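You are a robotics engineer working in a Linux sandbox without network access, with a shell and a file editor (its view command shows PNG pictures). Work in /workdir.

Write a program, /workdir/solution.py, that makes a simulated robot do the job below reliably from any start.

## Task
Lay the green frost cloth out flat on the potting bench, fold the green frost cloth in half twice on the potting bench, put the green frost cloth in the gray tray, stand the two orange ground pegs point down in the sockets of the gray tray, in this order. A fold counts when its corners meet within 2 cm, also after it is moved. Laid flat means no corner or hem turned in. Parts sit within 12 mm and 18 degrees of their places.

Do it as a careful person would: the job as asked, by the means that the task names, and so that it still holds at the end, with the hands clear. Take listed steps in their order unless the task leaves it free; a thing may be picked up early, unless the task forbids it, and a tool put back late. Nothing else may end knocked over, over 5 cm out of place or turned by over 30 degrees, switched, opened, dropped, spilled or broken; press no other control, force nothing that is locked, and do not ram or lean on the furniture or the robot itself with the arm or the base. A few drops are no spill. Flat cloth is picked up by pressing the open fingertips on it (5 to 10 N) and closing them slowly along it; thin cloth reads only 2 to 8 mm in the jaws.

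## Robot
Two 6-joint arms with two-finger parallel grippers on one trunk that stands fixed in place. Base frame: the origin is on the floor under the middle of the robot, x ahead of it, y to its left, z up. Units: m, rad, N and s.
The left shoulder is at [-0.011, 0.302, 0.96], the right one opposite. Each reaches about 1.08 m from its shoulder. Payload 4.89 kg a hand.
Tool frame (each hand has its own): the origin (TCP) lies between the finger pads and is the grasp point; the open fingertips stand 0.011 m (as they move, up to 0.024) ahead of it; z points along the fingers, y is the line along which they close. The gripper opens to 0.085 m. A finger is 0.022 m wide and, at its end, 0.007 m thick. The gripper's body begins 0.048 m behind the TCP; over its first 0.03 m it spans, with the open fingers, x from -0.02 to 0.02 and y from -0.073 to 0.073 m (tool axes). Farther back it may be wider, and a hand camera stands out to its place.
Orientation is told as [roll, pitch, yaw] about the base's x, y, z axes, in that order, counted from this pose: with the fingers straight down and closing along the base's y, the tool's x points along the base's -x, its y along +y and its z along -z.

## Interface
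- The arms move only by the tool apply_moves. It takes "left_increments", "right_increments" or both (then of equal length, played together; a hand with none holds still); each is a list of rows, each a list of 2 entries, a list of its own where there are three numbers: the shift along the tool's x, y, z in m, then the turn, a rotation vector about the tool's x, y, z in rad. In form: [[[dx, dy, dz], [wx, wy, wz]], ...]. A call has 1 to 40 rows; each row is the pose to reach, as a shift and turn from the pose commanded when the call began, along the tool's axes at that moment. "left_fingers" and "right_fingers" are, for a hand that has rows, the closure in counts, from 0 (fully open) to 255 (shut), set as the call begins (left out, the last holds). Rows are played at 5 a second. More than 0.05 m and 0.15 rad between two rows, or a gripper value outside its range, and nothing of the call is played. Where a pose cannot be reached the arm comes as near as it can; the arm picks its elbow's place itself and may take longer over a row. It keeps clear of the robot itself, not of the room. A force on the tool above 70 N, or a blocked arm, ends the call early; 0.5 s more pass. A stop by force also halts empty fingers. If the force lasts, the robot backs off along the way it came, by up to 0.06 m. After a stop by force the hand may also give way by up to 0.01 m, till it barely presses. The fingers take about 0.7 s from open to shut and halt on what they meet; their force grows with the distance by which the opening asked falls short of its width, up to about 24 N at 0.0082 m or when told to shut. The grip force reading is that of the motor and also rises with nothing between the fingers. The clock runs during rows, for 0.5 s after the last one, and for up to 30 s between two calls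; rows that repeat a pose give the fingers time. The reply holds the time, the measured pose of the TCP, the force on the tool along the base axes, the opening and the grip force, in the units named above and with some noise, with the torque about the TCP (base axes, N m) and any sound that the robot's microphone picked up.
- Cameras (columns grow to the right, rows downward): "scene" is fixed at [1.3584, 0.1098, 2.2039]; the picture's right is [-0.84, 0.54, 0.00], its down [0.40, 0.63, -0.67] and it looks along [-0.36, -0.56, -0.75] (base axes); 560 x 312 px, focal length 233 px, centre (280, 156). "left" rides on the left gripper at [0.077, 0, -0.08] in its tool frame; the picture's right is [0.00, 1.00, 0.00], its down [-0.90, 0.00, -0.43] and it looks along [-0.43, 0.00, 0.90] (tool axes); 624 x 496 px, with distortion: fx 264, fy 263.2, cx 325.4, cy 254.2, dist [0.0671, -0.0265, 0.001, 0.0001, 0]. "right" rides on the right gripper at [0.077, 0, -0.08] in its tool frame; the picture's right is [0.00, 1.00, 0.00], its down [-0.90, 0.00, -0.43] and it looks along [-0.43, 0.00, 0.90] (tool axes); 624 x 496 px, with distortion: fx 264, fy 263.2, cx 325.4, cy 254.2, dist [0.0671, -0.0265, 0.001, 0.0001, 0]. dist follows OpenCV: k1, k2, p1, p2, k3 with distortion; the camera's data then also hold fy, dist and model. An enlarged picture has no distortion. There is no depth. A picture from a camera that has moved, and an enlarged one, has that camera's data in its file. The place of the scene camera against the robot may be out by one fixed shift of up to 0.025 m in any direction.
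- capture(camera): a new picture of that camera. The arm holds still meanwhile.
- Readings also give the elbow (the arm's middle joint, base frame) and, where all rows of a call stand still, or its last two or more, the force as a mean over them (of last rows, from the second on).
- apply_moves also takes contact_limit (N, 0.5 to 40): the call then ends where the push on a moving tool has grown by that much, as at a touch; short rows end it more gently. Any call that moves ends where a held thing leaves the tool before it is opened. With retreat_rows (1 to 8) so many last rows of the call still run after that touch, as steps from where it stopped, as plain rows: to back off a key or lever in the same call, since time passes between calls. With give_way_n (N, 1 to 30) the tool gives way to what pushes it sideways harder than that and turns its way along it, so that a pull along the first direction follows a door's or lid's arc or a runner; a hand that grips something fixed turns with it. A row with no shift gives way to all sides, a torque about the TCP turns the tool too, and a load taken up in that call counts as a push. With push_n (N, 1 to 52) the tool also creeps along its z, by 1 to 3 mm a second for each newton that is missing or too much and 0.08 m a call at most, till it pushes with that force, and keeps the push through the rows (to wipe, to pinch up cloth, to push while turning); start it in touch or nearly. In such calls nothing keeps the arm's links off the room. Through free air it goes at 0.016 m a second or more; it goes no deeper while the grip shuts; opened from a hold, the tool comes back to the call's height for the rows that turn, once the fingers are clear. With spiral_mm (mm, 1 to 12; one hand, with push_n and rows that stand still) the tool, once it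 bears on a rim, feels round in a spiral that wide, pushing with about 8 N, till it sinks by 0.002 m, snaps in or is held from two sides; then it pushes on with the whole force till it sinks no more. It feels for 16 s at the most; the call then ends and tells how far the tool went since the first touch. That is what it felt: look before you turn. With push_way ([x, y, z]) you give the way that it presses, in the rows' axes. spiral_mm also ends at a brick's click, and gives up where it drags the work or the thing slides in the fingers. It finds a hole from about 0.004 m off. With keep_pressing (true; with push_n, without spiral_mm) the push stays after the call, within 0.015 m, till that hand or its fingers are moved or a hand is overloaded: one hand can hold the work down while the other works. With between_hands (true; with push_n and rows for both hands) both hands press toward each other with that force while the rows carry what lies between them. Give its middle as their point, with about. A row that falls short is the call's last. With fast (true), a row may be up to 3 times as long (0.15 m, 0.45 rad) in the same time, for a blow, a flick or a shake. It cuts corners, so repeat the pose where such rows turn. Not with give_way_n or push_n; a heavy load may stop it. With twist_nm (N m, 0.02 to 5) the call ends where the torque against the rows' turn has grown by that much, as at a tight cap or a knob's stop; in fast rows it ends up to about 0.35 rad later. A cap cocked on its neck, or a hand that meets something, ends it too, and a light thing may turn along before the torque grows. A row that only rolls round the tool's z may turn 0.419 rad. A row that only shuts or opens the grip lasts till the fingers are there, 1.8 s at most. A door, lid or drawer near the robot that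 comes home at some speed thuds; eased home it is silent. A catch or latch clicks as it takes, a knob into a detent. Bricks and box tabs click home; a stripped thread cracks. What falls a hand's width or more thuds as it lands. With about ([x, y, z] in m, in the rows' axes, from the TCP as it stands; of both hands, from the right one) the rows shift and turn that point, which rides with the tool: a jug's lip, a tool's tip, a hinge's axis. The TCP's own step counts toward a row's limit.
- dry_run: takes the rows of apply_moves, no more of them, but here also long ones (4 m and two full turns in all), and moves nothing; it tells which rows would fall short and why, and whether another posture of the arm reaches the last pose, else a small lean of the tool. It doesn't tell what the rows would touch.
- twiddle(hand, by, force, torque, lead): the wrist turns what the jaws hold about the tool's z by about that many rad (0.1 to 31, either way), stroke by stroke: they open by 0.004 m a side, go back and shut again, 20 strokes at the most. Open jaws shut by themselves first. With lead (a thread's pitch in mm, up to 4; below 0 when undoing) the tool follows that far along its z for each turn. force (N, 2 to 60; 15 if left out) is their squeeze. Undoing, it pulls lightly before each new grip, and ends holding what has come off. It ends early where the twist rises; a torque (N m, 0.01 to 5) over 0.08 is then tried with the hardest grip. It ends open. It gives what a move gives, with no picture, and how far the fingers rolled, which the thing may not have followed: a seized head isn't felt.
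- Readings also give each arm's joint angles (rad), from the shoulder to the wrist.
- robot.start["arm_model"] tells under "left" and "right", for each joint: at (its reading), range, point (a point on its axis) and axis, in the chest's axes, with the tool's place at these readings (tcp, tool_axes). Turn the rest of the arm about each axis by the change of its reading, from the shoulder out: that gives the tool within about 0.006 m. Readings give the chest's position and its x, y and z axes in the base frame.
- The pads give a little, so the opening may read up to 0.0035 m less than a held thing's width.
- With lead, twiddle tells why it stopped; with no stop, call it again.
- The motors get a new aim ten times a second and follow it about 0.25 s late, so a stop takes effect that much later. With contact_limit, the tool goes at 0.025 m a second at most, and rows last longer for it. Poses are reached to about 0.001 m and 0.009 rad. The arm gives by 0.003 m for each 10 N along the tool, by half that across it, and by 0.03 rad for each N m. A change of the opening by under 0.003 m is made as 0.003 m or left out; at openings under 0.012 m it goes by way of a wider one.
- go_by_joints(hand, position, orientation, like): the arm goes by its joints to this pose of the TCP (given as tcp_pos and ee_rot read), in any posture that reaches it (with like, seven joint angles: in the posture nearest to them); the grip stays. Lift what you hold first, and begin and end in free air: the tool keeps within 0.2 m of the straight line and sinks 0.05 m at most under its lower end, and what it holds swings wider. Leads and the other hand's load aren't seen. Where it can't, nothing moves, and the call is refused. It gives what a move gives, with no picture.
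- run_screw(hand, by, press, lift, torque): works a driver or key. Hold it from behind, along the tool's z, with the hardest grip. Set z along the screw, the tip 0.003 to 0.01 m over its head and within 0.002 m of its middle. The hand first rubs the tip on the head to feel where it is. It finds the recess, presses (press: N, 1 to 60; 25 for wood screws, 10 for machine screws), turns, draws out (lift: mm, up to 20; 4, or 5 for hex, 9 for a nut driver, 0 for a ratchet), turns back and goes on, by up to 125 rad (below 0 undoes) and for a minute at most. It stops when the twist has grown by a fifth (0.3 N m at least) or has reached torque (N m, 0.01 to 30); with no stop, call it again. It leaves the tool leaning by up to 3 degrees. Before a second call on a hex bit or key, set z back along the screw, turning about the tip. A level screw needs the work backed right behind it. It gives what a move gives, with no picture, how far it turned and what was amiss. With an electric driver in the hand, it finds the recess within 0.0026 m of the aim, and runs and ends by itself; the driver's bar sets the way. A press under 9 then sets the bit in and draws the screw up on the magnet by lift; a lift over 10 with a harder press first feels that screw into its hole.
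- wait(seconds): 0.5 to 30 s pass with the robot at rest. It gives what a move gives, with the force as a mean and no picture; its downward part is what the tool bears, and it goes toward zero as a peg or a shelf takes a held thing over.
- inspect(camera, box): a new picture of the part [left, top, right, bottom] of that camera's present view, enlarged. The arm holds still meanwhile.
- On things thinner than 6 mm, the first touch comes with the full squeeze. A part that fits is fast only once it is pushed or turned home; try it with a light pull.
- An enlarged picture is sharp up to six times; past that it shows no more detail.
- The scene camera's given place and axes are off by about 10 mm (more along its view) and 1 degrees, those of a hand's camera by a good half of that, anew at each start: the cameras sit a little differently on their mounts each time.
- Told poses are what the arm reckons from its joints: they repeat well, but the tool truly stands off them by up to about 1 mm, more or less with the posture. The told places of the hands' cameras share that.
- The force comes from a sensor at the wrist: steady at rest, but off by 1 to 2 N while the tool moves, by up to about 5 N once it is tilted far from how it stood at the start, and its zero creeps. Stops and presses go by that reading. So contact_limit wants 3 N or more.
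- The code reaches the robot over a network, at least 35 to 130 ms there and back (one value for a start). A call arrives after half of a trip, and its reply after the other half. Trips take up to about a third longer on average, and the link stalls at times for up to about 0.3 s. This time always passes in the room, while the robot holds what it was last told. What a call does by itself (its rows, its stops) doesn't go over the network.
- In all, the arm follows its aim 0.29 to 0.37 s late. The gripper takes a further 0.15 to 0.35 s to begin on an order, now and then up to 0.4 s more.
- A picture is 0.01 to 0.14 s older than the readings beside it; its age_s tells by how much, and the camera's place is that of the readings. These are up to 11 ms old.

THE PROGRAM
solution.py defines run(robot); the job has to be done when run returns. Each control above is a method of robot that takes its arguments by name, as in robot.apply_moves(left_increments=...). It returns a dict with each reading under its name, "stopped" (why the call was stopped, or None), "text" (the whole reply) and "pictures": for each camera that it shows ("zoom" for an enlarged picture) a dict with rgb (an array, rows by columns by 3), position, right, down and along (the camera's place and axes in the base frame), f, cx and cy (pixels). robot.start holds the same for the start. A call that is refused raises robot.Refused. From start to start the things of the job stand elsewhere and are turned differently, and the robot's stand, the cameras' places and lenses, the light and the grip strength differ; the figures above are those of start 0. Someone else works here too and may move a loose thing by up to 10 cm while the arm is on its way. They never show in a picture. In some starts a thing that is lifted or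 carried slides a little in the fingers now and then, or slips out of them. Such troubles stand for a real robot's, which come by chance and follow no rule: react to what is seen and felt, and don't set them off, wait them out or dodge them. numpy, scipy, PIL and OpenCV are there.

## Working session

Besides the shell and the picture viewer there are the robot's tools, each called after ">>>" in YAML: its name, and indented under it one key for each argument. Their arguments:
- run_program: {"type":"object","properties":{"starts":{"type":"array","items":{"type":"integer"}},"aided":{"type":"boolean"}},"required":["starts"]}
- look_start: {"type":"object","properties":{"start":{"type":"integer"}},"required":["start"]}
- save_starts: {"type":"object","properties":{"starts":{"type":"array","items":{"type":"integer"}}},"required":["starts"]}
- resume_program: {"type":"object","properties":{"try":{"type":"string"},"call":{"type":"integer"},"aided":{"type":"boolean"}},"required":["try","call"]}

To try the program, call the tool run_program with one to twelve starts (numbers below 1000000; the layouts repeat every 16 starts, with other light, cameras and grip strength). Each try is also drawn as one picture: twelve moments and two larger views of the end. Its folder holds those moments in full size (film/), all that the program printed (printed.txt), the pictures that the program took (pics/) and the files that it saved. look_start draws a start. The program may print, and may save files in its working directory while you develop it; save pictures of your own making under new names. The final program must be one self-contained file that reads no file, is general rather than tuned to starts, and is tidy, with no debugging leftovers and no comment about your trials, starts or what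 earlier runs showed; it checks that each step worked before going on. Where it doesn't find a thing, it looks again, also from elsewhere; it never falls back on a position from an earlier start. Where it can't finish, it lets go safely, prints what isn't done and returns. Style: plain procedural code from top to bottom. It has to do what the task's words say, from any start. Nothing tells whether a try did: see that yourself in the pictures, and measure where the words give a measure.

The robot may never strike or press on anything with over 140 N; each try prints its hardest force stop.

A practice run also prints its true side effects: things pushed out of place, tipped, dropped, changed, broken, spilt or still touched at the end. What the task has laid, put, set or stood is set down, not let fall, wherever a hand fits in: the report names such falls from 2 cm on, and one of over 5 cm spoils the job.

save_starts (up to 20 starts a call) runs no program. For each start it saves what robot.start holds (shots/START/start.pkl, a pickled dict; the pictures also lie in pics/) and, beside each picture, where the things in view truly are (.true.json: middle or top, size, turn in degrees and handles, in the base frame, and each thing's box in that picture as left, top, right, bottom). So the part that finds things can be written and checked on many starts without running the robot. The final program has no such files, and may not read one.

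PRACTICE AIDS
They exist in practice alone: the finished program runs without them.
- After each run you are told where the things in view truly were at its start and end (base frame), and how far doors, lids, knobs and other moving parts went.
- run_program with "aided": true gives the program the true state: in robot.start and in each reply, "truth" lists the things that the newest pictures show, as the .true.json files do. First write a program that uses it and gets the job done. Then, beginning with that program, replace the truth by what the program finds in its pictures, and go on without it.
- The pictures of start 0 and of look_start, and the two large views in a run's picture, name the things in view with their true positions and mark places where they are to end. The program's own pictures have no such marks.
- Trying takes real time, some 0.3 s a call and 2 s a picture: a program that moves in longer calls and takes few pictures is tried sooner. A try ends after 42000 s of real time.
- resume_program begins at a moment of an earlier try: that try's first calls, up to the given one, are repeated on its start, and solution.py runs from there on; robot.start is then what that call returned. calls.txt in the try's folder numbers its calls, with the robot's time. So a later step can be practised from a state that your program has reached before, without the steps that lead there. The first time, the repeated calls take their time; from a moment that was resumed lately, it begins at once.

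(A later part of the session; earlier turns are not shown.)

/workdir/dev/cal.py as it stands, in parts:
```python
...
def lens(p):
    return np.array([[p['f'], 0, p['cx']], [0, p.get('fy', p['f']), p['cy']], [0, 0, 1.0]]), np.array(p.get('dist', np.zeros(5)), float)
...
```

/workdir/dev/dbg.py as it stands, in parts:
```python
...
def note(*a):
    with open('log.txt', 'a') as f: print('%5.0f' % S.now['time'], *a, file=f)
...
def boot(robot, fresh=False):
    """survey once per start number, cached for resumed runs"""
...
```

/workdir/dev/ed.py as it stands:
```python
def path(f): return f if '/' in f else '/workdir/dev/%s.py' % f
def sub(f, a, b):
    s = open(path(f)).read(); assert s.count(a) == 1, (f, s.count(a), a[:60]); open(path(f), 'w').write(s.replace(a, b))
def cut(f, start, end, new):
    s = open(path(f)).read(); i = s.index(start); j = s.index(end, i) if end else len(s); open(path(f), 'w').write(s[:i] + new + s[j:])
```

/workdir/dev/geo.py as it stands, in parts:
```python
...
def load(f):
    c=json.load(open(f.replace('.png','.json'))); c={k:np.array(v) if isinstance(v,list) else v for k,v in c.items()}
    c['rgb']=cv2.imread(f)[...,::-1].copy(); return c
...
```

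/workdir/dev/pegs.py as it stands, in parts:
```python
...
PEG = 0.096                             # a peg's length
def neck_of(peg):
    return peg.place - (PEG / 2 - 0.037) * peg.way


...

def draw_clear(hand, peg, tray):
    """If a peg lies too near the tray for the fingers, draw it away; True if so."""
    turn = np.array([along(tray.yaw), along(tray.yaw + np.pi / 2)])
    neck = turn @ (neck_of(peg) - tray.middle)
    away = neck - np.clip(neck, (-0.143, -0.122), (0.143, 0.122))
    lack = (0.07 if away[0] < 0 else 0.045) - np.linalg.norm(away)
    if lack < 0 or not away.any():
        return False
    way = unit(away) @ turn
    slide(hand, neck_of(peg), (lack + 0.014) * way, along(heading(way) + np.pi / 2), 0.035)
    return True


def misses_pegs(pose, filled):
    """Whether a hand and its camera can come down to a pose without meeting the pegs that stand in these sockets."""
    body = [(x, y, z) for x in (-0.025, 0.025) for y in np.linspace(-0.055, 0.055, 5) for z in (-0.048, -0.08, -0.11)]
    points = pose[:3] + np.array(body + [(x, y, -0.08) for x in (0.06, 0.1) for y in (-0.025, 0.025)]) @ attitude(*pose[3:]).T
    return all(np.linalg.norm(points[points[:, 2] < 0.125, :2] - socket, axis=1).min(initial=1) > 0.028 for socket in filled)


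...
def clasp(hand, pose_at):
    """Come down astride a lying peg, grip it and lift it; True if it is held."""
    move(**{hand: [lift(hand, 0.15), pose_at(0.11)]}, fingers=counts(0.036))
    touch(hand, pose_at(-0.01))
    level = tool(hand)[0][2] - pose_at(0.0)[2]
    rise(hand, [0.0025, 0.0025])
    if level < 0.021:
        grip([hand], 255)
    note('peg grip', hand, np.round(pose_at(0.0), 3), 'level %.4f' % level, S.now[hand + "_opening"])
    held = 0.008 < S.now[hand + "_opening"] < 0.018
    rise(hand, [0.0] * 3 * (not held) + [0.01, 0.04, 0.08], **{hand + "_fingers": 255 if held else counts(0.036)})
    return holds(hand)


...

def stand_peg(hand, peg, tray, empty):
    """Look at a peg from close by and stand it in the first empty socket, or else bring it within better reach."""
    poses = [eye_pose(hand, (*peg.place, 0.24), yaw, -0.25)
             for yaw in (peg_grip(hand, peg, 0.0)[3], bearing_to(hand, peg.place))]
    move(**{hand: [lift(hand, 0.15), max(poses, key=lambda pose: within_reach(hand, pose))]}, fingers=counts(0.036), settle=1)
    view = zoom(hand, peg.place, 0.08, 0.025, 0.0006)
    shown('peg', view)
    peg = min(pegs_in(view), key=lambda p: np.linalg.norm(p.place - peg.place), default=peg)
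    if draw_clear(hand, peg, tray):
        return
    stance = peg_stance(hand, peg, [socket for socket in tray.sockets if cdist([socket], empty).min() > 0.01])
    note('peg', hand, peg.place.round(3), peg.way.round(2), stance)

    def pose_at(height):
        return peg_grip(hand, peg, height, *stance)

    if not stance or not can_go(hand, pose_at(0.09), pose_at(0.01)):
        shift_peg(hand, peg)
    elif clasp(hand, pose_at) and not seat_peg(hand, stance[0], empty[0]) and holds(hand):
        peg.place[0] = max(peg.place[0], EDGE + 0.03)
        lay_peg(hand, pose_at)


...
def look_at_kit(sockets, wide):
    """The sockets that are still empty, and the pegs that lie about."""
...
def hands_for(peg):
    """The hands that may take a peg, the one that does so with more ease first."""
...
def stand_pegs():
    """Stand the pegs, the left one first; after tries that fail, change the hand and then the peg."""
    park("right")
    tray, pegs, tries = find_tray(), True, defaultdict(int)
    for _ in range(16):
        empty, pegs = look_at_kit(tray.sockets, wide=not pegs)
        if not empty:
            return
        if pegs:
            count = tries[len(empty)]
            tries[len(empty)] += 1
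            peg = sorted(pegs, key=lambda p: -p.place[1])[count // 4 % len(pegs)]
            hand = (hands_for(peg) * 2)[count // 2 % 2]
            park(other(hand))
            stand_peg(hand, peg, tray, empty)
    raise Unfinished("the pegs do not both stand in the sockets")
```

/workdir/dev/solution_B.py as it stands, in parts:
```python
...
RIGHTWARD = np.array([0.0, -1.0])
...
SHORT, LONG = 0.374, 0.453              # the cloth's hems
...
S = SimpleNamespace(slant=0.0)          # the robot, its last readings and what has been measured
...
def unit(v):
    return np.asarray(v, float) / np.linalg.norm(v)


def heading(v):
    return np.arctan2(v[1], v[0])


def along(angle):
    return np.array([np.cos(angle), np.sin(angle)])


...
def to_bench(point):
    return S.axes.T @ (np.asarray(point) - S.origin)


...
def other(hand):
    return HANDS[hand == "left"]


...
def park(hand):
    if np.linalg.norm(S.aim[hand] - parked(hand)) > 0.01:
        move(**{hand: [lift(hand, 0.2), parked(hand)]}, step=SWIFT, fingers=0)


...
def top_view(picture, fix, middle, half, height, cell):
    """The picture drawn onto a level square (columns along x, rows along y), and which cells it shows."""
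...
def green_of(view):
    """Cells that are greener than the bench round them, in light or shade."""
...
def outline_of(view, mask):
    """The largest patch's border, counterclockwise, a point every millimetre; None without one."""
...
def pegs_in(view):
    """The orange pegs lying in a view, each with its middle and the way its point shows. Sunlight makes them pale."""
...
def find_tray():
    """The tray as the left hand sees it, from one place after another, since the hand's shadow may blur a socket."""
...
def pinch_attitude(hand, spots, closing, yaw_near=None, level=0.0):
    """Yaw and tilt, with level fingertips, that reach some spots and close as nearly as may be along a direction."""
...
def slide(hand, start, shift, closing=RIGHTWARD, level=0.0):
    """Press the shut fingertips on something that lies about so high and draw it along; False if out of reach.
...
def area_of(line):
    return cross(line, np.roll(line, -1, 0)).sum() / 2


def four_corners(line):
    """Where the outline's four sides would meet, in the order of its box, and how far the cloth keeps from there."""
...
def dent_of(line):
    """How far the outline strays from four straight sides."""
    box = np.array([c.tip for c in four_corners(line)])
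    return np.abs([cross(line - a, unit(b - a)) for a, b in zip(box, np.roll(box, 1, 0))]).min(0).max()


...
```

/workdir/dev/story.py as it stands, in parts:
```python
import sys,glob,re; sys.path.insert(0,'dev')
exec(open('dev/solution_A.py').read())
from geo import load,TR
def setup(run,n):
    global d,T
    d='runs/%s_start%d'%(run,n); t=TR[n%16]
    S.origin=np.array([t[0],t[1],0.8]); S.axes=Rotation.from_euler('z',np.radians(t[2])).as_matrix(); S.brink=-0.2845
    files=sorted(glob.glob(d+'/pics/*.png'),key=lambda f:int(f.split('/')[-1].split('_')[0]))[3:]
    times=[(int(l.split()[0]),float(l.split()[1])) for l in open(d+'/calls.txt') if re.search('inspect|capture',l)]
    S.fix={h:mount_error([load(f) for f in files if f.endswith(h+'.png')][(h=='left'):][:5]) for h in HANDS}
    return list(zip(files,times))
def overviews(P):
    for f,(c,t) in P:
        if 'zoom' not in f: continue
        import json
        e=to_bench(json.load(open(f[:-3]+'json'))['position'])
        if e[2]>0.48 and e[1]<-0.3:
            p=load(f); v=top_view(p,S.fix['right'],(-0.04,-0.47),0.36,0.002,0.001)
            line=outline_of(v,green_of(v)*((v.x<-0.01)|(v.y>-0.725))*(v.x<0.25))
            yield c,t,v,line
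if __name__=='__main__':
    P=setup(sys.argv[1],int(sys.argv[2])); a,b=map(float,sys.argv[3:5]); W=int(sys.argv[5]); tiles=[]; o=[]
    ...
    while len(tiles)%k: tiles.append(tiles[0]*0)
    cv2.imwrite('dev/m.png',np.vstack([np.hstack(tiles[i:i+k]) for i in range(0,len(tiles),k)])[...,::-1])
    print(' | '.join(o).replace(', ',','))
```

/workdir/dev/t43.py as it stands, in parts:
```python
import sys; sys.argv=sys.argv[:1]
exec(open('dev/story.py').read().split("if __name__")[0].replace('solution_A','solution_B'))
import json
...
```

View /workdir/runs/113_start154/film.png

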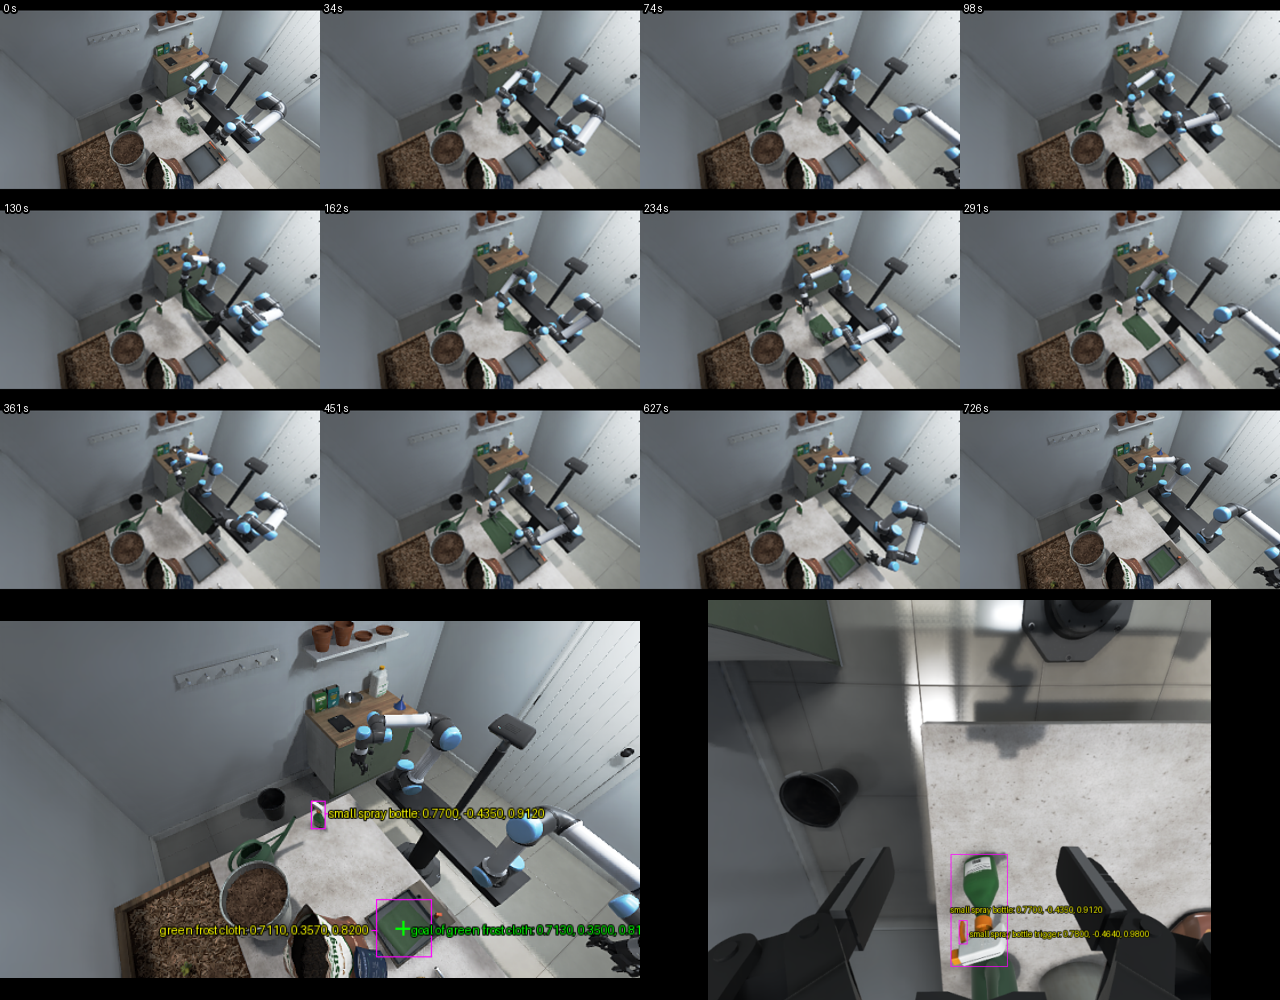

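```bash
cd /workdir; cat > dev/t44.py <<'E'
import sys; sys.argv=sys.argv[:1]
exec(open('dev/story.py').read().split("if __name__")[0].replace('solution_A','solution_B'))
P=setup('113',154); tiles=[]
for f,(c,t) in P:
    if 303<c<346 and 'zoom' in f and c!=337:
        v=top_view(load(f),S.fix['left'],(-0.2,0.0),0.17,0.025,0.0007)
        pg=pegs_in(v); print(c,t,[(p.place.round(3).tolist(),p.way.round(2).tolist()) for p in pg])
        im=cv2.resize(v.rgb.transpose(1,0,2)[::-1,::-1].copy(),(375,375),interpolation=cv2.INTER_AREA)
        cv2.putText(im,'c%d t%d'%(c,t),(2,11),0,0.45,(255,0,0),1); tiles.append(im)
k=4
while len(tiles)%k: tiles.append(tiles[0]*0)
cv2.imwrite('dev/m.png',np.vstack([np.hstack(tiles[i:i+k]) for i in range(0,len(tiles),k)])[...,::-1])
E
python3 dev/t44.py; sed -n 308,324p runs/113_start154/calls.txt | cut -c1-200; grep -v -E "apply_moves$|inspect$|capture$|dry_run$" runs/113_start155/calls.txt | head
```

```text
304 609.4 [([-0.227, -0.069], [0.0, 1.0]), ([-0.227, 0.069], [-0.0, -1.0])]
306 613.9 [([-0.227, 0.071], [-0.0, -1.0])]
314 630.8 [([-0.227, -0.069], [0.0, 1.0]), ([-0.197, -0.017], [-0.0, -1.0])]
316 635.4 [([-0.197, -0.015], [0.05, -1.0])]
325 649.1 [([-0.229, -0.019], [-0.05, -1.0])]
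327 653.5 []
343 682.1 []
345 685.0 []
308 615.7 s apply_moves
309 621.6 s apply_moves
310 622.7 s apply_moves
311 624.2 s apply_moves
312 626.7 s apply_moves
313 630.7 s apply_moves
314 630.8 s inspect
315 635.2 s apply_moves
316 635.4 s inspect
317 639.6 s apply_moves
318 641.7 s apply_moves
319 642.6 s apply_moves
320 643.5 s apply_moves
321 644.9 s apply_moves
322 646.2 s apply_moves
323 647.3 s apply_moves
324 649.0 s apply_moves
```

View /workdir/dev/m.png

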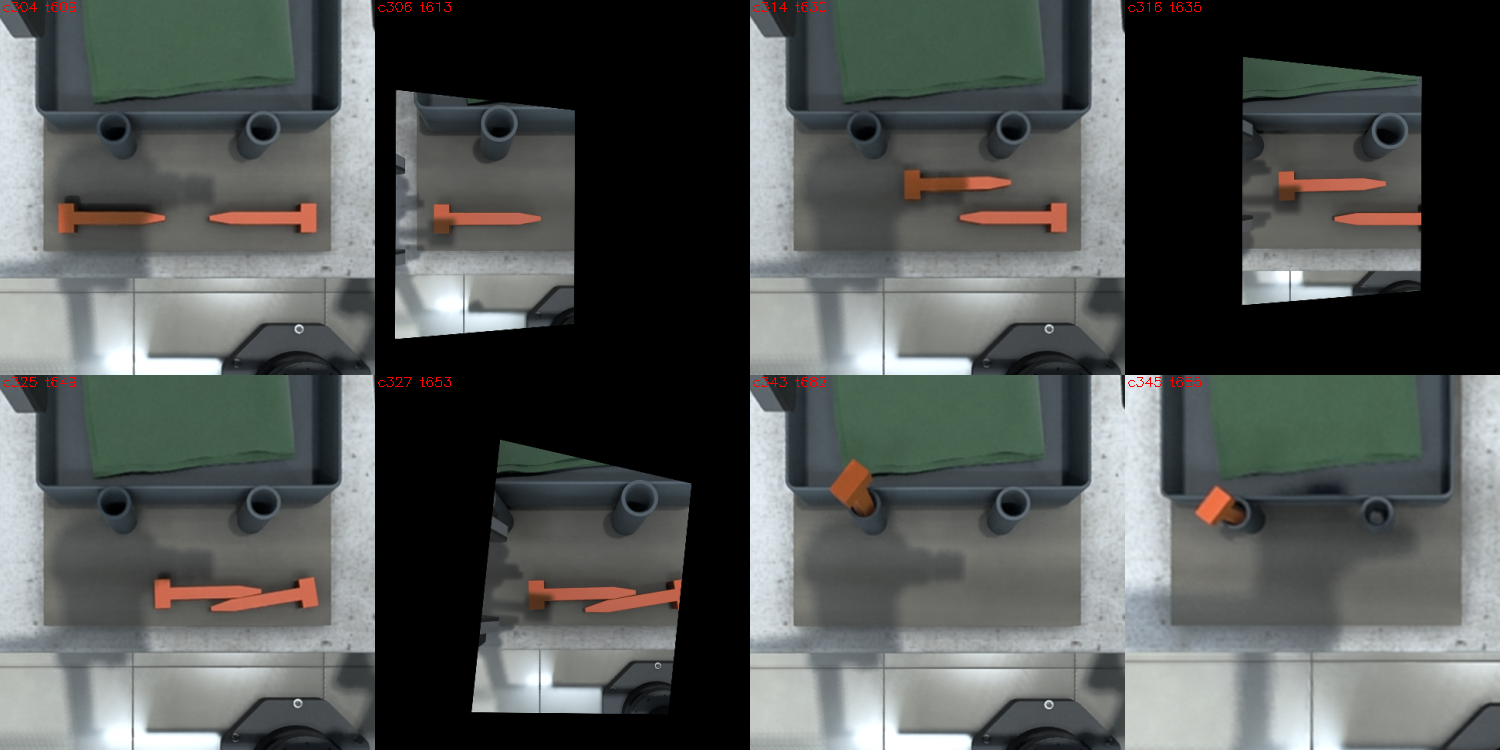

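```bash
cd /workdir; grep -h "peg grip" runs/1[01]*/log.txt | awk '{print $NF}' | sort | uniq -c | tr '\n' ';'; cat > dev/t45.py <<'E'
import sys; sys.argv=sys.argv[:1]
exec(open('dev/story.py').read().split("if __name__")[0].replace('solution_A','solution_B'))
import json
P=setup('113',155); tiles=[]
dry=[int(l.split()[0]) for l in open(d+'/calls.txt') if 'dry_run' in l]
for f,(c,t) in P:
    if 'zoom' not in f: continue
    e=to_bench(json.load(open(f[:-3]+'json'))['position']); vs=[]
    if abs(e[2]-0.4)<0.012 and abs(e[1])<0.03:
        v=top_view(load(f),S.fix['left'],(0,0),0.17,0.025,0.0006); line=outline_of(v,green_of(v)); K=four_corners(line)
        print(t,'%.3f'%(area_of(line)/(SHORT*LONG/4)),[round(np.linalg.norm(K[i].tip-K[(i+1)%4].tip)*1000) for i in range(4)],[round(k.gap*1000) for k in K],round(dent_of(line)*1000))
        vs=[v,top_view(load(f),S.fix['left'],(-0.1,0.08),0.06,0.025,0.0003)]
    elif c+1 in dry and e[1]<-0.18:
        vs=[top_view(load(f),S.fix['left'],(-0.28,e[1]-0.025),0.055,0.002,0.0003)]
    for v in vs:
        im=cv2.resize((255*(v.rgb.transpose(1,0,2)[::-1,::-1]/255)**0.7).astype(np.uint8),(370,370),interpolation=cv2.INTER_AREA)
        cv2.putText(im,'t%d'%t,(2,11),0,0.45,(255,0,0),1); tiles.append(im)
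k=4
while len(tiles)%k: tiles.append(tiles[0]*0)
cv2.imwrite('dev/m.png',np.vstack([np.hstack(tiles[i:i+k]) for i in range(0,len(tiles),k)])[...,::-1])
E
python3 dev/t45.py; cat dev/main3.py | head -40; cat dev/mk.sh
```

```text
      8 0.0;     11 0.0107;     37 0.0108;     21 0.0109;      6 0.0111;     31 0.0112;      4 0.0113;      8 0.0255;     16 0.0256;      8 0.0257;      1 0.0269;      1 0.0364;688.2 0.893 [212, 230, 233, 187] [11, 30, 30, 2] 26
689.7 0.894 [190, 216, 236, 187] [11, 3, 30, 2] 20
1616.6 1.008 [227, 185, 226, 197] [12, 1, 4, 3] 8


def run(robot):
    try:
        boot(robot)
        stand_pegs(); note('PEGS')
    except (Unfinished, robot.Refused) as e:
        note('UNFINISHED', e)
#!/bin/sh
cd /workdir; cat dev/core.py dev/dbg.py $(for x in "$@"; do echo dev/$x.py; done) > solution.py; python3 -m py_compile solution.py
```

View /workdir/dev/m.png

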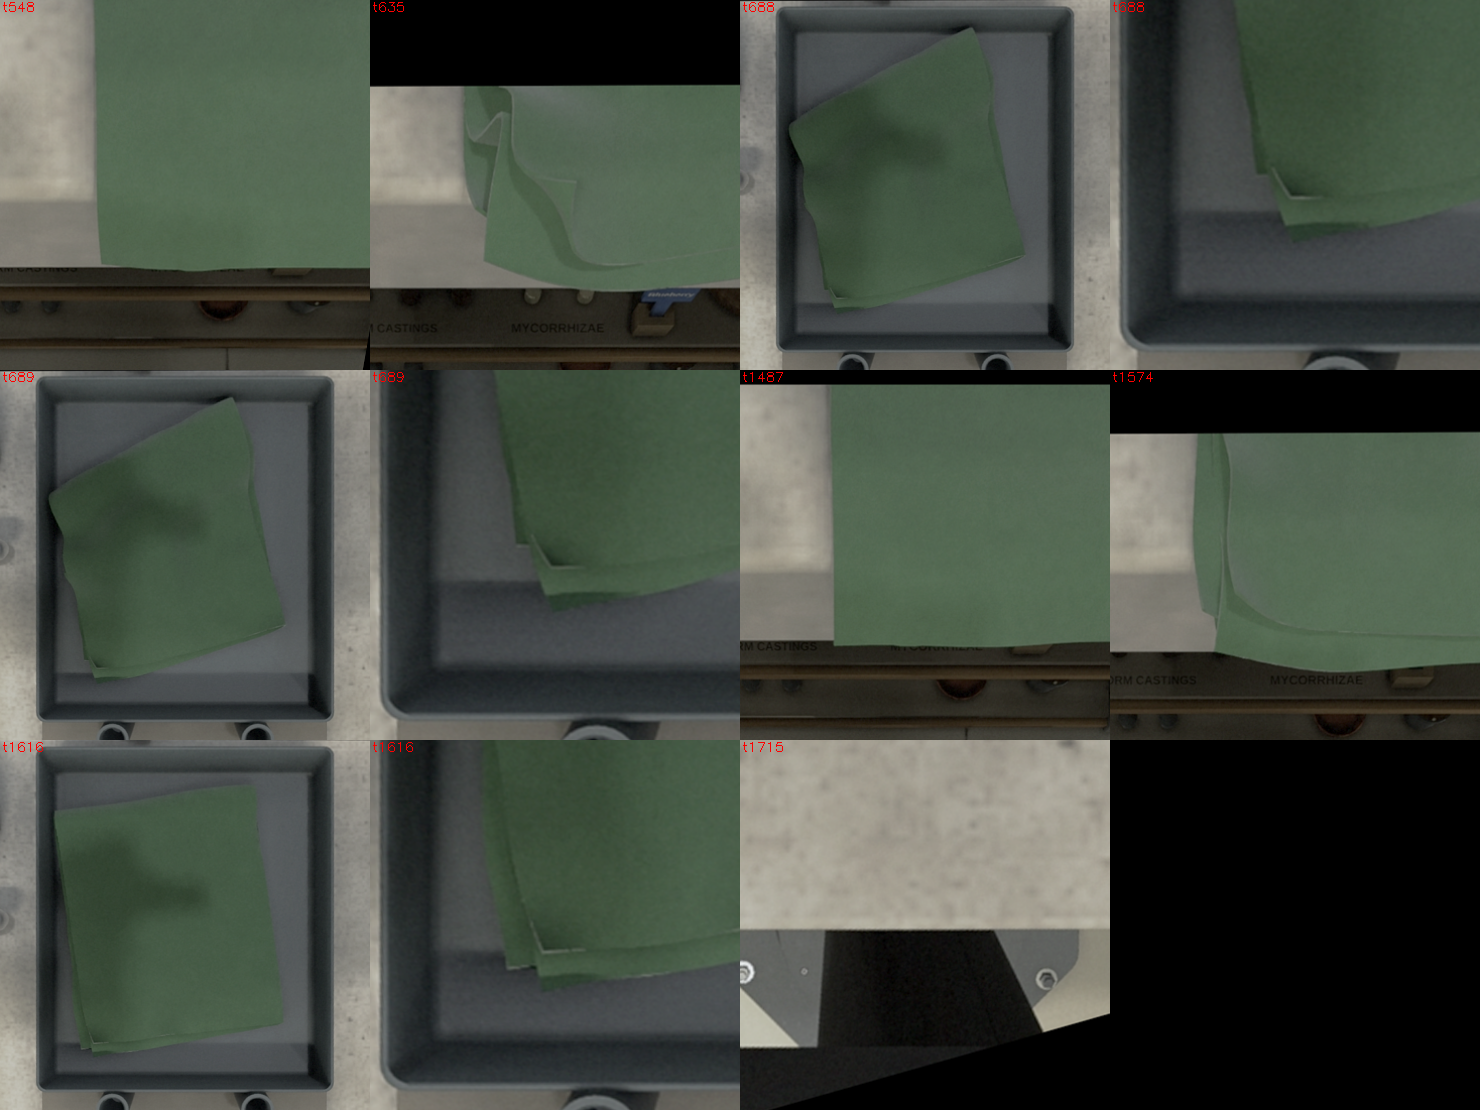

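```bash
cd /workdir; cp dev/pegs.py dev/pegs_113.py; python3 - <<'E'
import sys; sys.path.insert(0,'dev')
from ed import *
s=open('dev/pegs.py').read()
a=s.index('def draw_clear'); b=s.index('def misses_pegs')
s=s[:a]+'''def way_clear(peg, pegs, tray):
    """The shift that gives the fingers room by a peg's neck, from the other peg and from the tray; zero if they have it."""
    for neighbour in pegs:
        shaft = neighbour.place + np.outer(np.linspace(-PEG / 2, PEG / 2, 25), neighbour.way)
        if np.linalg.norm(peg.place - neighbour.place) > 0.012 and cdist([neck_of(peg)], shaft).min() < 0.029:
            return np.copysign(0.035, peg.way @ (peg.place - neighbour.place)) * peg.way
    turn = np.array([along(tray.yaw), along(tray.yaw + np.pi / 2)])
    neck = turn @ (neck_of(peg) - tray.middle)
    away = neck - np.clip(neck, (-0.143, -0.122), (0.143, 0.122))
    lack = (0.07 if away[0] < 0 else 0.045) - np.linalg.norm(away)
    return (lack + 0.014) * unit(away) @ turn if lack > 0 and away.any() else np.zeros(2)


'''+s[b:]
open('dev/pegs.py','w').write(s)
sub('pegs','def stand_peg(hand, peg, tray, empty):','def stand_peg(hand, peg, others, tray, empty):')
sub('pegs','''    peg = min(pegs_in(view), key=lambda p: np.linalg.norm(p.place - peg.place), default=peg)
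    if draw_clear(hand, peg, tray):
        return
''','''    expected = peg.place
    peg = min(pegs_in(view), key=lambda p: np.linalg.norm(p.place - expected), default=peg)
    if np.linalg.norm(peg.place - expected) > 0.02:
        return
    shift = way_clear(peg, others, tray)
    if shift.any():
        slide(hand, neck_of(peg), shift, along(heading(shift) + np.pi / 2), 0.035)
        return
''')
sub('pegs','''def way_clear(peg, pegs, tray):''','''def way_clear(peg, others, tray):''')
sub('pegs','''    for neighbour in pegs:''','''    for neighbour in others:''')
sub('pegs','''if np.linalg.norm(peg.place - neighbour.place) > 0.012 and cdist''','''if cdist''')
sub('pegs','''            peg = sorted(pegs, key=lambda p: -p.place[1])[count // 4 % len(pegs)]
''','''            choices = [(p, [q for q in pegs if q is not p]) for p in sorted(pegs, key=lambda p: -p.place[1])]
            peg, others = sorted(choices, key=lambda choice: way_clear(*choice, tray).any())[count // 4 % len(pegs)]
''')
sub('pegs','stand_peg(hand, peg, tray, empty)\n    raise','stand_peg(hand, peg, others, tray, empty)\n    raise')
sub('pegs','"""Stand the pegs, the left one first; after','"""Stand the pegs, first the leftmost that lies free; after')
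sub('pegs','< 0.018\n','< 0.0125\n')
sub('pegs','grip it and lift it; True if it is held."""','grip it and lift it if it alone is in the jaws; True if it is held."""')
E
cat > dev/main4.py <<'E'


def run(robot):
    try:
        boot(robot)
        park('right'); tray = find_tray(); empty, pegs = look_at_kit(tray.sockets, False)
        pegs.sort(key=lambda p: -p.place[1])
        k = int(abs(S.lens['left']['cx']) * 1000 + abs(S.lens['right']['f']) * 100) % 4
        which, to = ((0, (-0.197, -0.017)), (0, (-0.2, -0.03)), (1, (-0.197, 0.017)), (0, (-0.197, -0.017)))[k]
        peg = pegs[which]; hand = hands_for(peg)[0]; park(other(hand))
        yaw, tilt = pinch_attitude(hand, [peg.place], along(heading(peg.way) + np.pi / 2), level=0.01)
        if k == 1:
            slide(hand, neck_of(peg), np.array([0.02, 0.0]), RIGHTWARD, 0.035); peg.place = peg.place + [0.02, 0]
            slide(hand, neck_of(peg), np.array([0.0, -0.096]), np.array([1.0, 0]), 0.035)
        else:
            slide(hand, neck_of(peg), np.array([0.029, 0.0]), RIGHTWARD, 0.035); peg.place = peg.place + [0.029, 0]
            slide(hand, neck_of(peg), np.array([0.0, to[1] - peg.place[1]]), np.array([1.0, 0]), 0.035)
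        note('STAGED', k, [(p.place.round(3), p.way.round(1)) for p in look_at_kit(tray.sockets, False)[1]])
        stand_pegs(); note('PEGS')
    except (Unfinished, robot.Refused) as e:
        note('UNFINISHED', e)
E
python3 dev/clean.py dev/solution_C.py; dev/mk.sh flat fold pegs main4; diff dev/pegs_113.py dev/pegs.py
```

```text
unused: []
1741 lines; longest 128
19,20c19,24
< def draw_clear(hand, peg, tray):
<     """If a peg lies too near the tray for the fingers, draw it away; True if so."""
---
> def way_clear(peg, others, tray):
>     """The shift that gives the fingers room by a peg's neck, from the other peg and from the tray; zero if they have it."""
>     for neighbour in others:
>         shaft = neighbour.place + np.outer(np.linspace(-PEG / 2, PEG / 2, 25), neighbour.way)
>         if cdist([neck_of(peg)], shaft).min() < 0.029:
>             return np.copysign(0.035, peg.way @ (peg.place - neighbour.place)) * peg.way
25,29c29
<     if lack < 0 or not away.any():
<         return False
<     way = unit(away) @ turn
<     slide(hand, neck_of(peg), (lack + 0.014) * way, along(heading(way) + np.pi / 2), 0.035)
<     return True
---
>     return (lack + 0.014) * unit(away) @ turn if lack > 0 and away.any() else np.zeros(2)
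50c50
<     """Come down astride a lying peg, grip it and lift it; True if it is held."""
---
>     """Come down astride a lying peg, grip it and lift it if it alone is in the jaws; True if it is held."""
58c58
<     held = 0.008 < S.now[hand + "_opening"] < 0.018
---
>     held = 0.008 < S.now[hand + "_opening"] < 0.0125
86c86
< def stand_peg(hand, peg, tray, empty):
---
> def stand_peg(hand, peg, others, tray, empty):
93,94c93,99
<     peg = min(pegs_in(view), key=lambda p: np.linalg.norm(p.place - peg.place), default=peg)
<     if draw_clear(hand, peg, tray):
---
>     expected = peg.place
>     peg = min(pegs_in(view), key=lambda p: np.linalg.norm(p.place - expected), default=peg)
>     if np.linalg.norm(peg.place - expected) > 0.02:
>         return
>     shift = way_clear(peg, others, tray)
>     if shift.any():
>         slide(hand, neck_of(peg), shift, along(heading(shift) + np.pi / 2), 0.035)
186c191
<     """Stand the pegs, the left one first; after tries that fail, change the hand and then the peg."""
---
>     """Stand the pegs, first the leftmost that lies free; after tries that fail, change the hand and then the peg."""
196c201,202
<             peg = sorted(pegs, key=lambda p: -p.place[1])[count // 4 % len(pegs)]
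---
>             choices = [(p, [q for q in pegs if q is not p]) for p in sorted(pegs, key=lambda p: -p.place[1])]
>             peg, others = sorted(choices, key=lambda choice: way_clear(*choice, tray).any())[count // 4 % len(pegs)]
199c205
<             stand_peg(hand, peg, tray, empty)
---
>             stand_peg(hand, peg, others, tray, empty)
```

>>> run_program:
  starts: [0,1,2,5,9,10,11,12,15,26]
  aided: true

```text
start 0: the program ran to its end; ended at 188 s after 94 calls; force stops 0; side effects: none; picture: runs/114_start0/film.png
truly, at the start (base frame, m): green frost cloth middle [0.709, -0.462, 0.825], its own corners [[0.666, -0.348, 0.801], [0.603, -0.456, 0.816], [0.807, -0.57, 0.801], [0.782, -0.418, 0.804]], 20% lying open; potting bench top [1.11, 0.11, 0.8], turned -90.0 degrees; gray tray top [0.864, -0.05, 0.817], turned -90.0 degrees; orange ground peg middle [0.637, 0.018, 0.82], turned 180.0 degrees; orange ground peg middle [0.637, -0.118, 0.82], turned 0.0 degrees
truly, at the end (base frame, m): green frost cloth middle [0.709, -0.462, 0.825], its own corners [[0.666, -0.348, 0.801], [0.603, -0.456, 0.816], [0.807, -0.57, 0.801], [0.782, -0.418, 0.804]], 20% lying open; potting bench top [1.11, 0.11, 0.8], turned -90.0 degrees; gray tray top [0.862, -0.051, 0.817], turned -90.0 degrees; orange ground peg middle [0.704, -0.111, 0.865], turned 90.0 degrees; orange ground peg middle [0.703, 0.009, 0.865], turned 90.0 degrees; frost kit board middle [0.812, -0.05, 0.806], turned -90.0 degrees; gray tray middle [0.849, -0.051, 0.838], turned -90.0 degrees; small spray bottle trigger middle [0.93, -0.864, 0.98], turned to -0.0 degrees (shut 0.0, open 20.0); small spray bottle middle [0.92, -0.835, 0.912], turned 110.0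 degrees
truly, parts that move: small spray bottle trigger turns from 0 (shut) to 20 (open) degrees: -0 at the start, -0 to -0 on the way, -0 at the end

start 1: the program ran to its end; ended at 147 s after 75 calls; force stops 0; side effects: none; picture: runs/114_start1/film.png
truly, at the start (base frame, m): green frost cloth middle [0.34, -0.665, 0.82], its own corners [[0.395, -0.575, 0.801], [0.279, -0.554, 0.814], [0.28, -0.793, 0.806], [0.451, -0.769, 0.801]], 28% lying open; potting bench top [1.04, -0.459, 0.8], turned -135.0 degrees; gray tray top [0.752, -0.399, 0.817], turned -135.0 degrees; orange ground peg middle [0.64, -0.19, 0.82], turned 135.0 degrees; orange ground peg middle [0.544, -0.286, 0.82], turned -45.0 degrees
truly, at the end (base frame, m): green frost cloth middle [0.34, -0.665, 0.82], its own corners [[0.395, -0.575, 0.801], [0.279, -0.554, 0.814], [0.28, -0.793, 0.806], [0.451, -0.769, 0.801]], 28% lying open; potting bench top [1.04, -0.459, 0.8], turned -135.0 degrees; gray tray top [0.752, -0.397, 0.817], turned -135.0 degrees; orange ground peg middle [0.597, -0.328, 0.865], turned 45.0 degrees; orange ground peg middle [0.682, -0.243, 0.865], turned 45.0 degrees; small spray bottle trigger middle [0.224, -1.021, 0.98], turned to -0.0 degrees (shut 0.0, open 20.0); frost kit board middle [0.716, -0.362, 0.806], turned -135.0 degrees; gray tray middle [0.742, -0.388, 0.838], turned -135.0 degrees; small spray bottle middle [0.237, -0.993, 0.912], turned 65.0 degrees; potting scoop middle [0.938, -0.187, 0.821], turned -143.0 degrees; ball of twine middle [0.981, -0.308, 0.835], turned -136.0 degrees
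truly, parts that move: small spray bottle trigger turns from 0 (shut) to 20 (open) degrees: -0 at the start, -0 to -0 on the way, -0 at the end

start 2: the program ran to its end; ended at 98 s after 58 calls; force stops 0; side effects: none; picture: runs/114_start2/film.png
truly, at the start (base frame, m): green frost cloth middle [0.59, -0.19, 0.827], its own corners [[0.567, -0.079, 0.801], [0.491, -0.189, 0.806], [0.673, -0.289, 0.801], [0.718, -0.173, 0.801]], 21% lying open; potting bench top [1.01, 0.41, 0.8], turned -90.0 degrees; gray tray top [0.764, 0.25, 0.817], turned -90.0 degrees; orange ground peg middle [0.537, 0.318, 0.82], turned 180.0 degrees; orange ground peg middle [0.537, 0.182, 0.82], turned 0.0 degrees; frost kit board middle [0.712, 0.25, 0.806], turned -90.0 degrees; gray tray middle [0.751, 0.25, 0.838], turned -90.0 degrees
truly, at the end (base frame, m): green frost cloth middle [0.59, -0.19, 0.827], its own corners [[0.567, -0.079, 0.801], [0.491, -0.189, 0.806], [0.673, -0.289, 0.801], [0.718, -0.173, 0.801]], 21% lying open; gray tray top [0.785, 0.247, 0.817], turned -92.0 degrees; orange ground peg middle [0.629, 0.314, 0.865], turned 95.0 degrees; orange ground peg middle [0.626, 0.193, 0.865], turned 90.0 degrees; frost kit board middle [0.712, 0.25, 0.806], turned -90.0 degrees; gray tray middle [0.772, 0.248, 0.838], turned -92.0 degrees; small spray bottle trigger middle [0.83, -0.564, 0.98], turned to -0.0 degrees (shut 0.0, open 20.0); small spray bottle middle [0.82, -0.535, 0.912], turned 110.0 degrees; ball of twine middle [0.88, 0.49, 0.835], turned -83.0 degrees; potting scoop middle [0.749, 0.57, 0.821], turned -102.0 degrees
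truly, parts that move: small spray bottle trigger turns from 0 (shut) to 20 (open) degrees: -0 at the start, -0 to -0 on the way, -0 at the end

start 5: the program ran to its end; ended at 121 s after 69 calls; force stops 0; side effects: none; picture: runs/114_start5/film.png
truly, at the start (base frame, m): green frost cloth middle [0.781, -0.205, 0.826], its own corners [[0.776, -0.092, 0.801], [0.669, -0.17, 0.813], [0.824, -0.338, 0.801], [0.79, -0.154, 0.869]], 18% lying open; potting bench top [1.16, 0.36, 0.8], turned -90.0 degrees; gray tray top [0.914, 0.2, 0.817], turned -90.0 degrees; orange ground peg middle [0.687, 0.268, 0.82], turned 180.0 degrees; orange ground peg middle [0.687, 0.132, 0.82], turned 0.0 degrees; frost kit board middle [0.862, 0.2, 0.806], turned -90.0 degrees
truly, at the end (base frame, m): green frost cloth middle [0.781, -0.205, 0.826], its own corners [[0.776, -0.092, 0.801], [0.669, -0.17, 0.813], [0.824, -0.338, 0.801], [0.79, -0.154, 0.869]], 18% lying open; gray tray top [0.914, 0.2, 0.817], turned -90.0 degrees; orange ground peg middle [0.756, 0.142, 0.865], turned 90.0 degrees; orange ground peg middle [0.757, 0.261, 0.865], turned 90.0 degrees; frost kit board middle [0.862, 0.2, 0.806], turned -90.0 degrees; gray tray middle [0.901, 0.2, 0.838], turned -90.0 degrees; small spray bottle trigger middle [0.98, -0.614, 0.98], turned to -0.0 degrees (shut 0.0, open 20.0); small spray bottle middle [0.97, -0.585, 0.912], turned 110.0 degrees
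truly, parts that move: small spray bottle trigger turns from 0 (shut) to 20 (open) degrees: -0 at the start, -0 to -0 on the way, -0 at the end

start 9: the program ran to its end; ended at 152 s after 74 calls; force stops 0; side effects: none; picture: runs/114_start9/film.png
truly, at the start (base frame, m): green frost cloth middle [0.403, -0.529, 0.823], its own corners [[0.45, -0.435, 0.801], [0.331, -0.432, 0.813], [0.396, -0.646, 0.805], [0.426, -0.566, 0.842]], 21% lying open; gray tray top [0.823, -0.328, 0.817], turned -135.0 degrees; orange ground peg middle [0.711, -0.119, 0.82], turned 135.0 degrees; orange ground peg middle [0.615, -0.216, 0.82], turned -45.0 degrees; small spray bottle middle [0.308, -0.923, 0.912], turned 65.0 degrees
truly, at the end (base frame, m): green frost cloth middle [0.403, -0.529, 0.823], its own corners [[0.45, -0.435, 0.801], [0.331, -0.432, 0.813], [0.396, -0.646, 0.805], [0.426, -0.566, 0.842]], 21% lying open; potting bench top [1.11, -0.389, 0.8], turned -135.0 degrees; gray tray top [0.827, -0.329, 0.817], turned -135.0 degrees; orange ground peg middle [0.673, -0.26, 0.865], turned 45.0 degrees; orange ground peg middle [0.758, -0.174, 0.865], turned 45.0 degrees; small spray bottle trigger middle [0.295, -0.95, 0.98], turned to -0.0 degrees (shut 0.0, open 20.0); frost kit board middle [0.786, -0.291, 0.806], turned -135.0 degrees; gray tray middle [0.818, -0.32, 0.838], turned -135.0 degrees; small spray bottle middle [0.308, -0.923, 0.912], turned 65.0 degrees; potting scoop middle [1.019, -0.108, 0.821], turned -138.0 degrees; ball of twine middle [1.058, -0.23, 0.835], turned -112.0 degrees
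truly, parts that move: small spray bottle trigger turns from 0 (shut) to 20 (open) degrees: -0 at the start, -0 to -0 on the way, -0 at the end

start 10: the program ran to its end; ended at 106 s after 65 calls; force stops 0; side effects: none; picture: runs/114_start10/film.png
truly, at the start (base frame, m): green frost cloth middle [0.573, -0.053, 0.821], its own corners [[0.549, 0.065, 0.801], [0.452, -0.025, 0.818], [0.618, -0.193, 0.809], [0.622, -0.045, 0.819]], 26% lying open; potting bench top [0.96, 0.51, 0.8], turned -90.0 degrees; gray tray top [0.714, 0.35, 0.817], turned -90.0 degrees; orange ground peg middle [0.487, 0.418, 0.82], turned 180.0 degrees; orange ground peg middle [0.487, 0.282, 0.82], turned 0.0 degrees; frost kit board middle [0.662, 0.35, 0.806], turned -90.0 degrees; gray tray middle [0.701, 0.35, 0.838], turned -90.0 degrees; small spray bottle trigger middle [0.78, -0.464, 0.98], turned to -0.0 degrees (shut 0.0, open 20.0); small spray bottle middle [0.77, -0.435, 0.912], turned 110.0 degrees
truly, at the end (base frame, m): green frost cloth middle [0.573, -0.053, 0.821], its own corners [[0.549, 0.065, 0.801], [0.452, -0.025, 0.818], [0.618, -0.193, 0.809], [0.622, -0.045, 0.819]], 26% lying open; gray tray top [0.733, 0.346, 0.817], turned -91.0 degrees; orange ground peg middle [0.576, 0.409, 0.865], turned 136.0 degrees; orange ground peg middle [0.574, 0.29, 0.865], turned 113.0 degrees; frost kit board middle [0.662, 0.35, 0.806], turned -90.0 degrees; gray tray middle [0.72, 0.347, 0.838], turned -91.0 degrees; small spray bottle trigger middle [0.78, -0.464, 0.98], turned to -0.0 degrees (shut 0.0, open 20.0); small spray bottle middle [0.77, -0.435, 0.912], turned 110.0 degrees; ball of twine middle [0.822, 0.595,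 0.835], turned -89.0 degrees
truly, parts that move: small spray bottle trigger turns from 0 (shut) to 20 (open) degrees: -0 at the start, -0 to -0 on the way, -0 at the end

start 11: the program ran to its end; ended at 175 s after 82 calls; force stops 0; side effects: none; picture: runs/114_start11/film.png
truly, at the start (base frame, m): green frost cloth middle [0.374, -0.087, 0.828], its own corners [[0.309, 0.017, 0.801], [0.263, -0.108, 0.814], [0.476, -0.192, 0.801], [0.367, -0.023, 0.859]], 17% lying open; potting bench top [0.76, 0.46, 0.8], turned -90.0 degrees; gray tray top [0.514, 0.3, 0.817], turned -90.0 degrees; orange ground peg middle [0.287, 0.368, 0.82], turned 180.0 degrees; orange ground peg middle [0.287, 0.232, 0.82], turned 0.0 degrees; pouch top middle [0.819, 0.343, 0.927]; gray tray middle [0.501, 0.3, 0.838], turned -90.0 degrees; small spray bottle middle [0.57, -0.485, 0.912], turned 110.0 degrees; mycorrhizae pouch middle [0.759, 0.378, 0.854], turned -121.0 degrees; frost kit board middle [0.462, 0.3, 0.806], turned -90.0 degrees; ball of twine middle [0.612, 0.514, 0.835], turned -90.0 degrees; potting scoop middle [0.5, 0.57, 0.821], turned -80.0 degrees
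truly, at the end (base frame, m): green frost cloth middle [0.374, -0.087, 0.828], its own corners [[0.309, 0.017, 0.801], [0.263, -0.108, 0.814], [0.476, -0.192, 0.801], [0.367, -0.023, 0.859]], 17% lying open; gray tray top [0.538, 0.293, 0.817], turned -92.0 degrees; orange ground peg middle [0.379, 0.238, 0.865], turned 148.0 degrees; orange ground peg middle [0.382, 0.358, 0.865], turned 170.0 degrees; small spray bottle trigger middle [0.58, -0.514, 0.98], turned to -0.0 degrees (shut 0.0, open 20.0); frost kit board middle [0.462, 0.3, 0.806], turned -90.0 degrees; gray tray middle [0.525, 0.293, 0.838], turned -92.0 degrees; small spray bottle middle [0.57, -0.485, 0.912], turned 110.0 degrees; potting scoop middle [0.5, 0.57, 0.821], turned -80.0 degrees; ball of twine middle [0.612, 0.514, 0.835], turned -90.0 degrees
truly, parts that move: small spray bottle trigger turns from 0 (shut) to 20 (open) degrees: -0 at the start, -0 to -0 on the way, -0 at the end

start 12: the program ran to its end; ended at 155 s after 97 calls; force stops 0; side effects: none; picture: runs/114_start12/film.png
truly, at the start (base frame, m): green frost cloth middle [0.622, -0.069, 0.825], its own corners [[0.585, 0.034, 0.801], [0.511, -0.071, 0.818], [0.69, -0.206, 0.803], [0.616, -0.005, 0.852]], 19% lying open; potting bench top [0.96, 0.46, 0.8], turned -90.0 degrees; gray tray top [0.714, 0.3, 0.817], turned -90.0 degrees; orange ground peg middle [0.487, 0.368, 0.82], turned 180.0 degrees; orange ground peg middle [0.487, 0.232, 0.82], turned 0.0 degrees; frost kit board middle [0.662, 0.3, 0.806], turned -90.0 degrees; gray tray middle [0.701, 0.3, 0.838], turned -90.0 degrees; small spray bottle middle [0.77, -0.485, 0.912], turned 110.0 degrees
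truly, at the end (base frame, m): green frost cloth middle [0.622, -0.069, 0.825], its own corners [[0.585, 0.034, 0.801], [0.511, -0.071, 0.818], [0.69, -0.206, 0.803], [0.616, -0.005, 0.852]], 19% lying open; gray tray top [0.736, 0.295, 0.817], turned -92.0 degrees; orange ground peg middle [0.581, 0.36, 0.865], turned 125.0 degrees; orange ground peg middle [0.577, 0.241, 0.865], turned 102.0 degrees; frost kit board middle [0.662, 0.3, 0.806], turned -90.0 degrees; gray tray middle [0.723, 0.296, 0.838], turned -92.0 degrees; small spray bottle trigger middle [0.78, -0.514, 0.98], turned to -0.0 degrees (shut 0.0, open 20.0); small spray bottle middle [0.77, -0.485, 0.912], turned 110.0 degrees; potting scoop middle [0.727, 0.588, 0.821], turned -92.0 degrees; ball of twine middle [0.835, 0.53, 0.835], turned -90.0 degrees
truly, parts that move: small spray bottle trigger turns from 0 (shut) to 20 (open) degrees: -0 at the start, -0 to -0 on the way, -0 at the end

start 15: the program ran to its end; ended at 115 s after 65 calls; force stops 0; side effects: none; picture: runs/114_start15/film.png
truly, at the start (base frame, m): green frost cloth middle [0.499, -0.212, 0.826], its own corners [[0.478, -0.095, 0.801], [0.395, -0.194, 0.815], [0.569, -0.316, 0.801], [0.605, -0.175, 0.801]], 21% lying open; gray tray top [0.664, 0.25, 0.817], turned -90.0 degrees; orange ground peg middle [0.437, 0.318, 0.82], turned 180.0 degrees; orange ground peg middle [0.437, 0.182, 0.82], turned 0.0 degrees; gray tray middle [0.651, 0.25, 0.838], turned -90.0 degrees; frost kit board middle [0.612, 0.25, 0.806], turned -90.0 degrees; small spray bottle trigger middle [0.73, -0.564, 0.98], turned to -0.0 degrees (shut 0.0, open 20.0); small spray bottle middle [0.72, -0.535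, 0.912], turned 110.0 degrees
truly, at the end (base frame, m): green frost cloth middle [0.499, -0.212, 0.826], its own corners [[0.478, -0.095, 0.801], [0.395, -0.194, 0.815], [0.569, -0.316, 0.801], [0.605, -0.175, 0.801]], 21% lying open; gray tray top [0.688, 0.245, 0.817], turned -93.0 degrees; orange ground peg middle [0.533, 0.313, 0.865], turned 130.0 degrees; orange ground peg middle [0.528, 0.193, 0.865], turned 108.0 degrees; frost kit board middle [0.612, 0.25, 0.806], turned -90.0 degrees; gray tray middle [0.674, 0.246, 0.838], turned -93.0 degrees; small spray bottle trigger middle [0.73, -0.564, 0.98], turned to -0.0 degrees (shut 0.0, open 20.0); small spray bottle middle [0.72, -0.535, 0.912], turned 110.0 degrees; potting scoop middle [0.652, 0.538, 0.821], turned -105.0 degrees; ball of twine middle [0.785, 0.48, 0.835], turned -90.0 degrees
truly, parts that move: small spray bottle trigger turns from 0 (shut) to 20 (open) degrees: -0 at the start, -0 to -0 on the way, -0 at the end

start 26: the program ran to its end; ended at 109 s after 65 calls; force stops 0; side effects: none; picture: runs/114_start26/film.png
truly, at the start (base frame, m): green frost cloth middle [0.573, -0.053, 0.821], its own corners [[0.549, 0.065, 0.801], [0.452, -0.025, 0.818], [0.618, -0.193, 0.809], [0.622, -0.045, 0.819]], 26% lying open; potting bench top [0.96, 0.51, 0.8], turned -90.0 degrees; gray tray top [0.714, 0.35, 0.817], turned -90.0 degrees; orange ground peg middle [0.487, 0.418, 0.82], turned 180.0 degrees; orange ground peg middle [0.487, 0.282, 0.82], turned 0.0 degrees; frost kit board middle [0.662, 0.35, 0.806], turned -90.0 degrees; gray tray middle [0.701, 0.35, 0.838], turned -90.0 degrees; small spray bottle trigger middle [0.78, -0.464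, 0.98], turned to -0.0 degrees (shut 0.0, open 20.0); small spray bottle middle [0.77, -0.435, 0.912], turned 110.0 degrees
truly, at the end (base frame, m): green frost cloth middle [0.573, -0.053, 0.821], its own corners [[0.549, 0.065, 0.801], [0.452, -0.025, 0.818], [0.618, -0.193, 0.809], [0.622, -0.045, 0.819]], 26% lying open; gray tray top [0.733, 0.345, 0.817], turned -92.0 degrees; orange ground peg middle [0.578, 0.41, 0.865], turned 130.0 degrees; orange ground peg middle [0.574, 0.29, 0.865], turned 113.0 degrees; frost kit board middle [0.662, 0.35, 0.806], turned -90.0 degrees; gray tray middle [0.72, 0.345, 0.838], turned -92.0 degrees; small spray bottle trigger middle [0.78, -0.464, 0.98], turned to -0.0 degrees (shut 0.0, open 20.0); small spray bottle middle [0.77, -0.435, 0.912], turned 110.0 degrees; ball of twine middle [0.822, 0.595, 0.835], turned -89.0 degrees
truly, parts that move: small spray bottle trigger turns from 0 (shut) to 20 (open) degrees: -0 at the start, -0 to -0 on the way, -0 at the end
```

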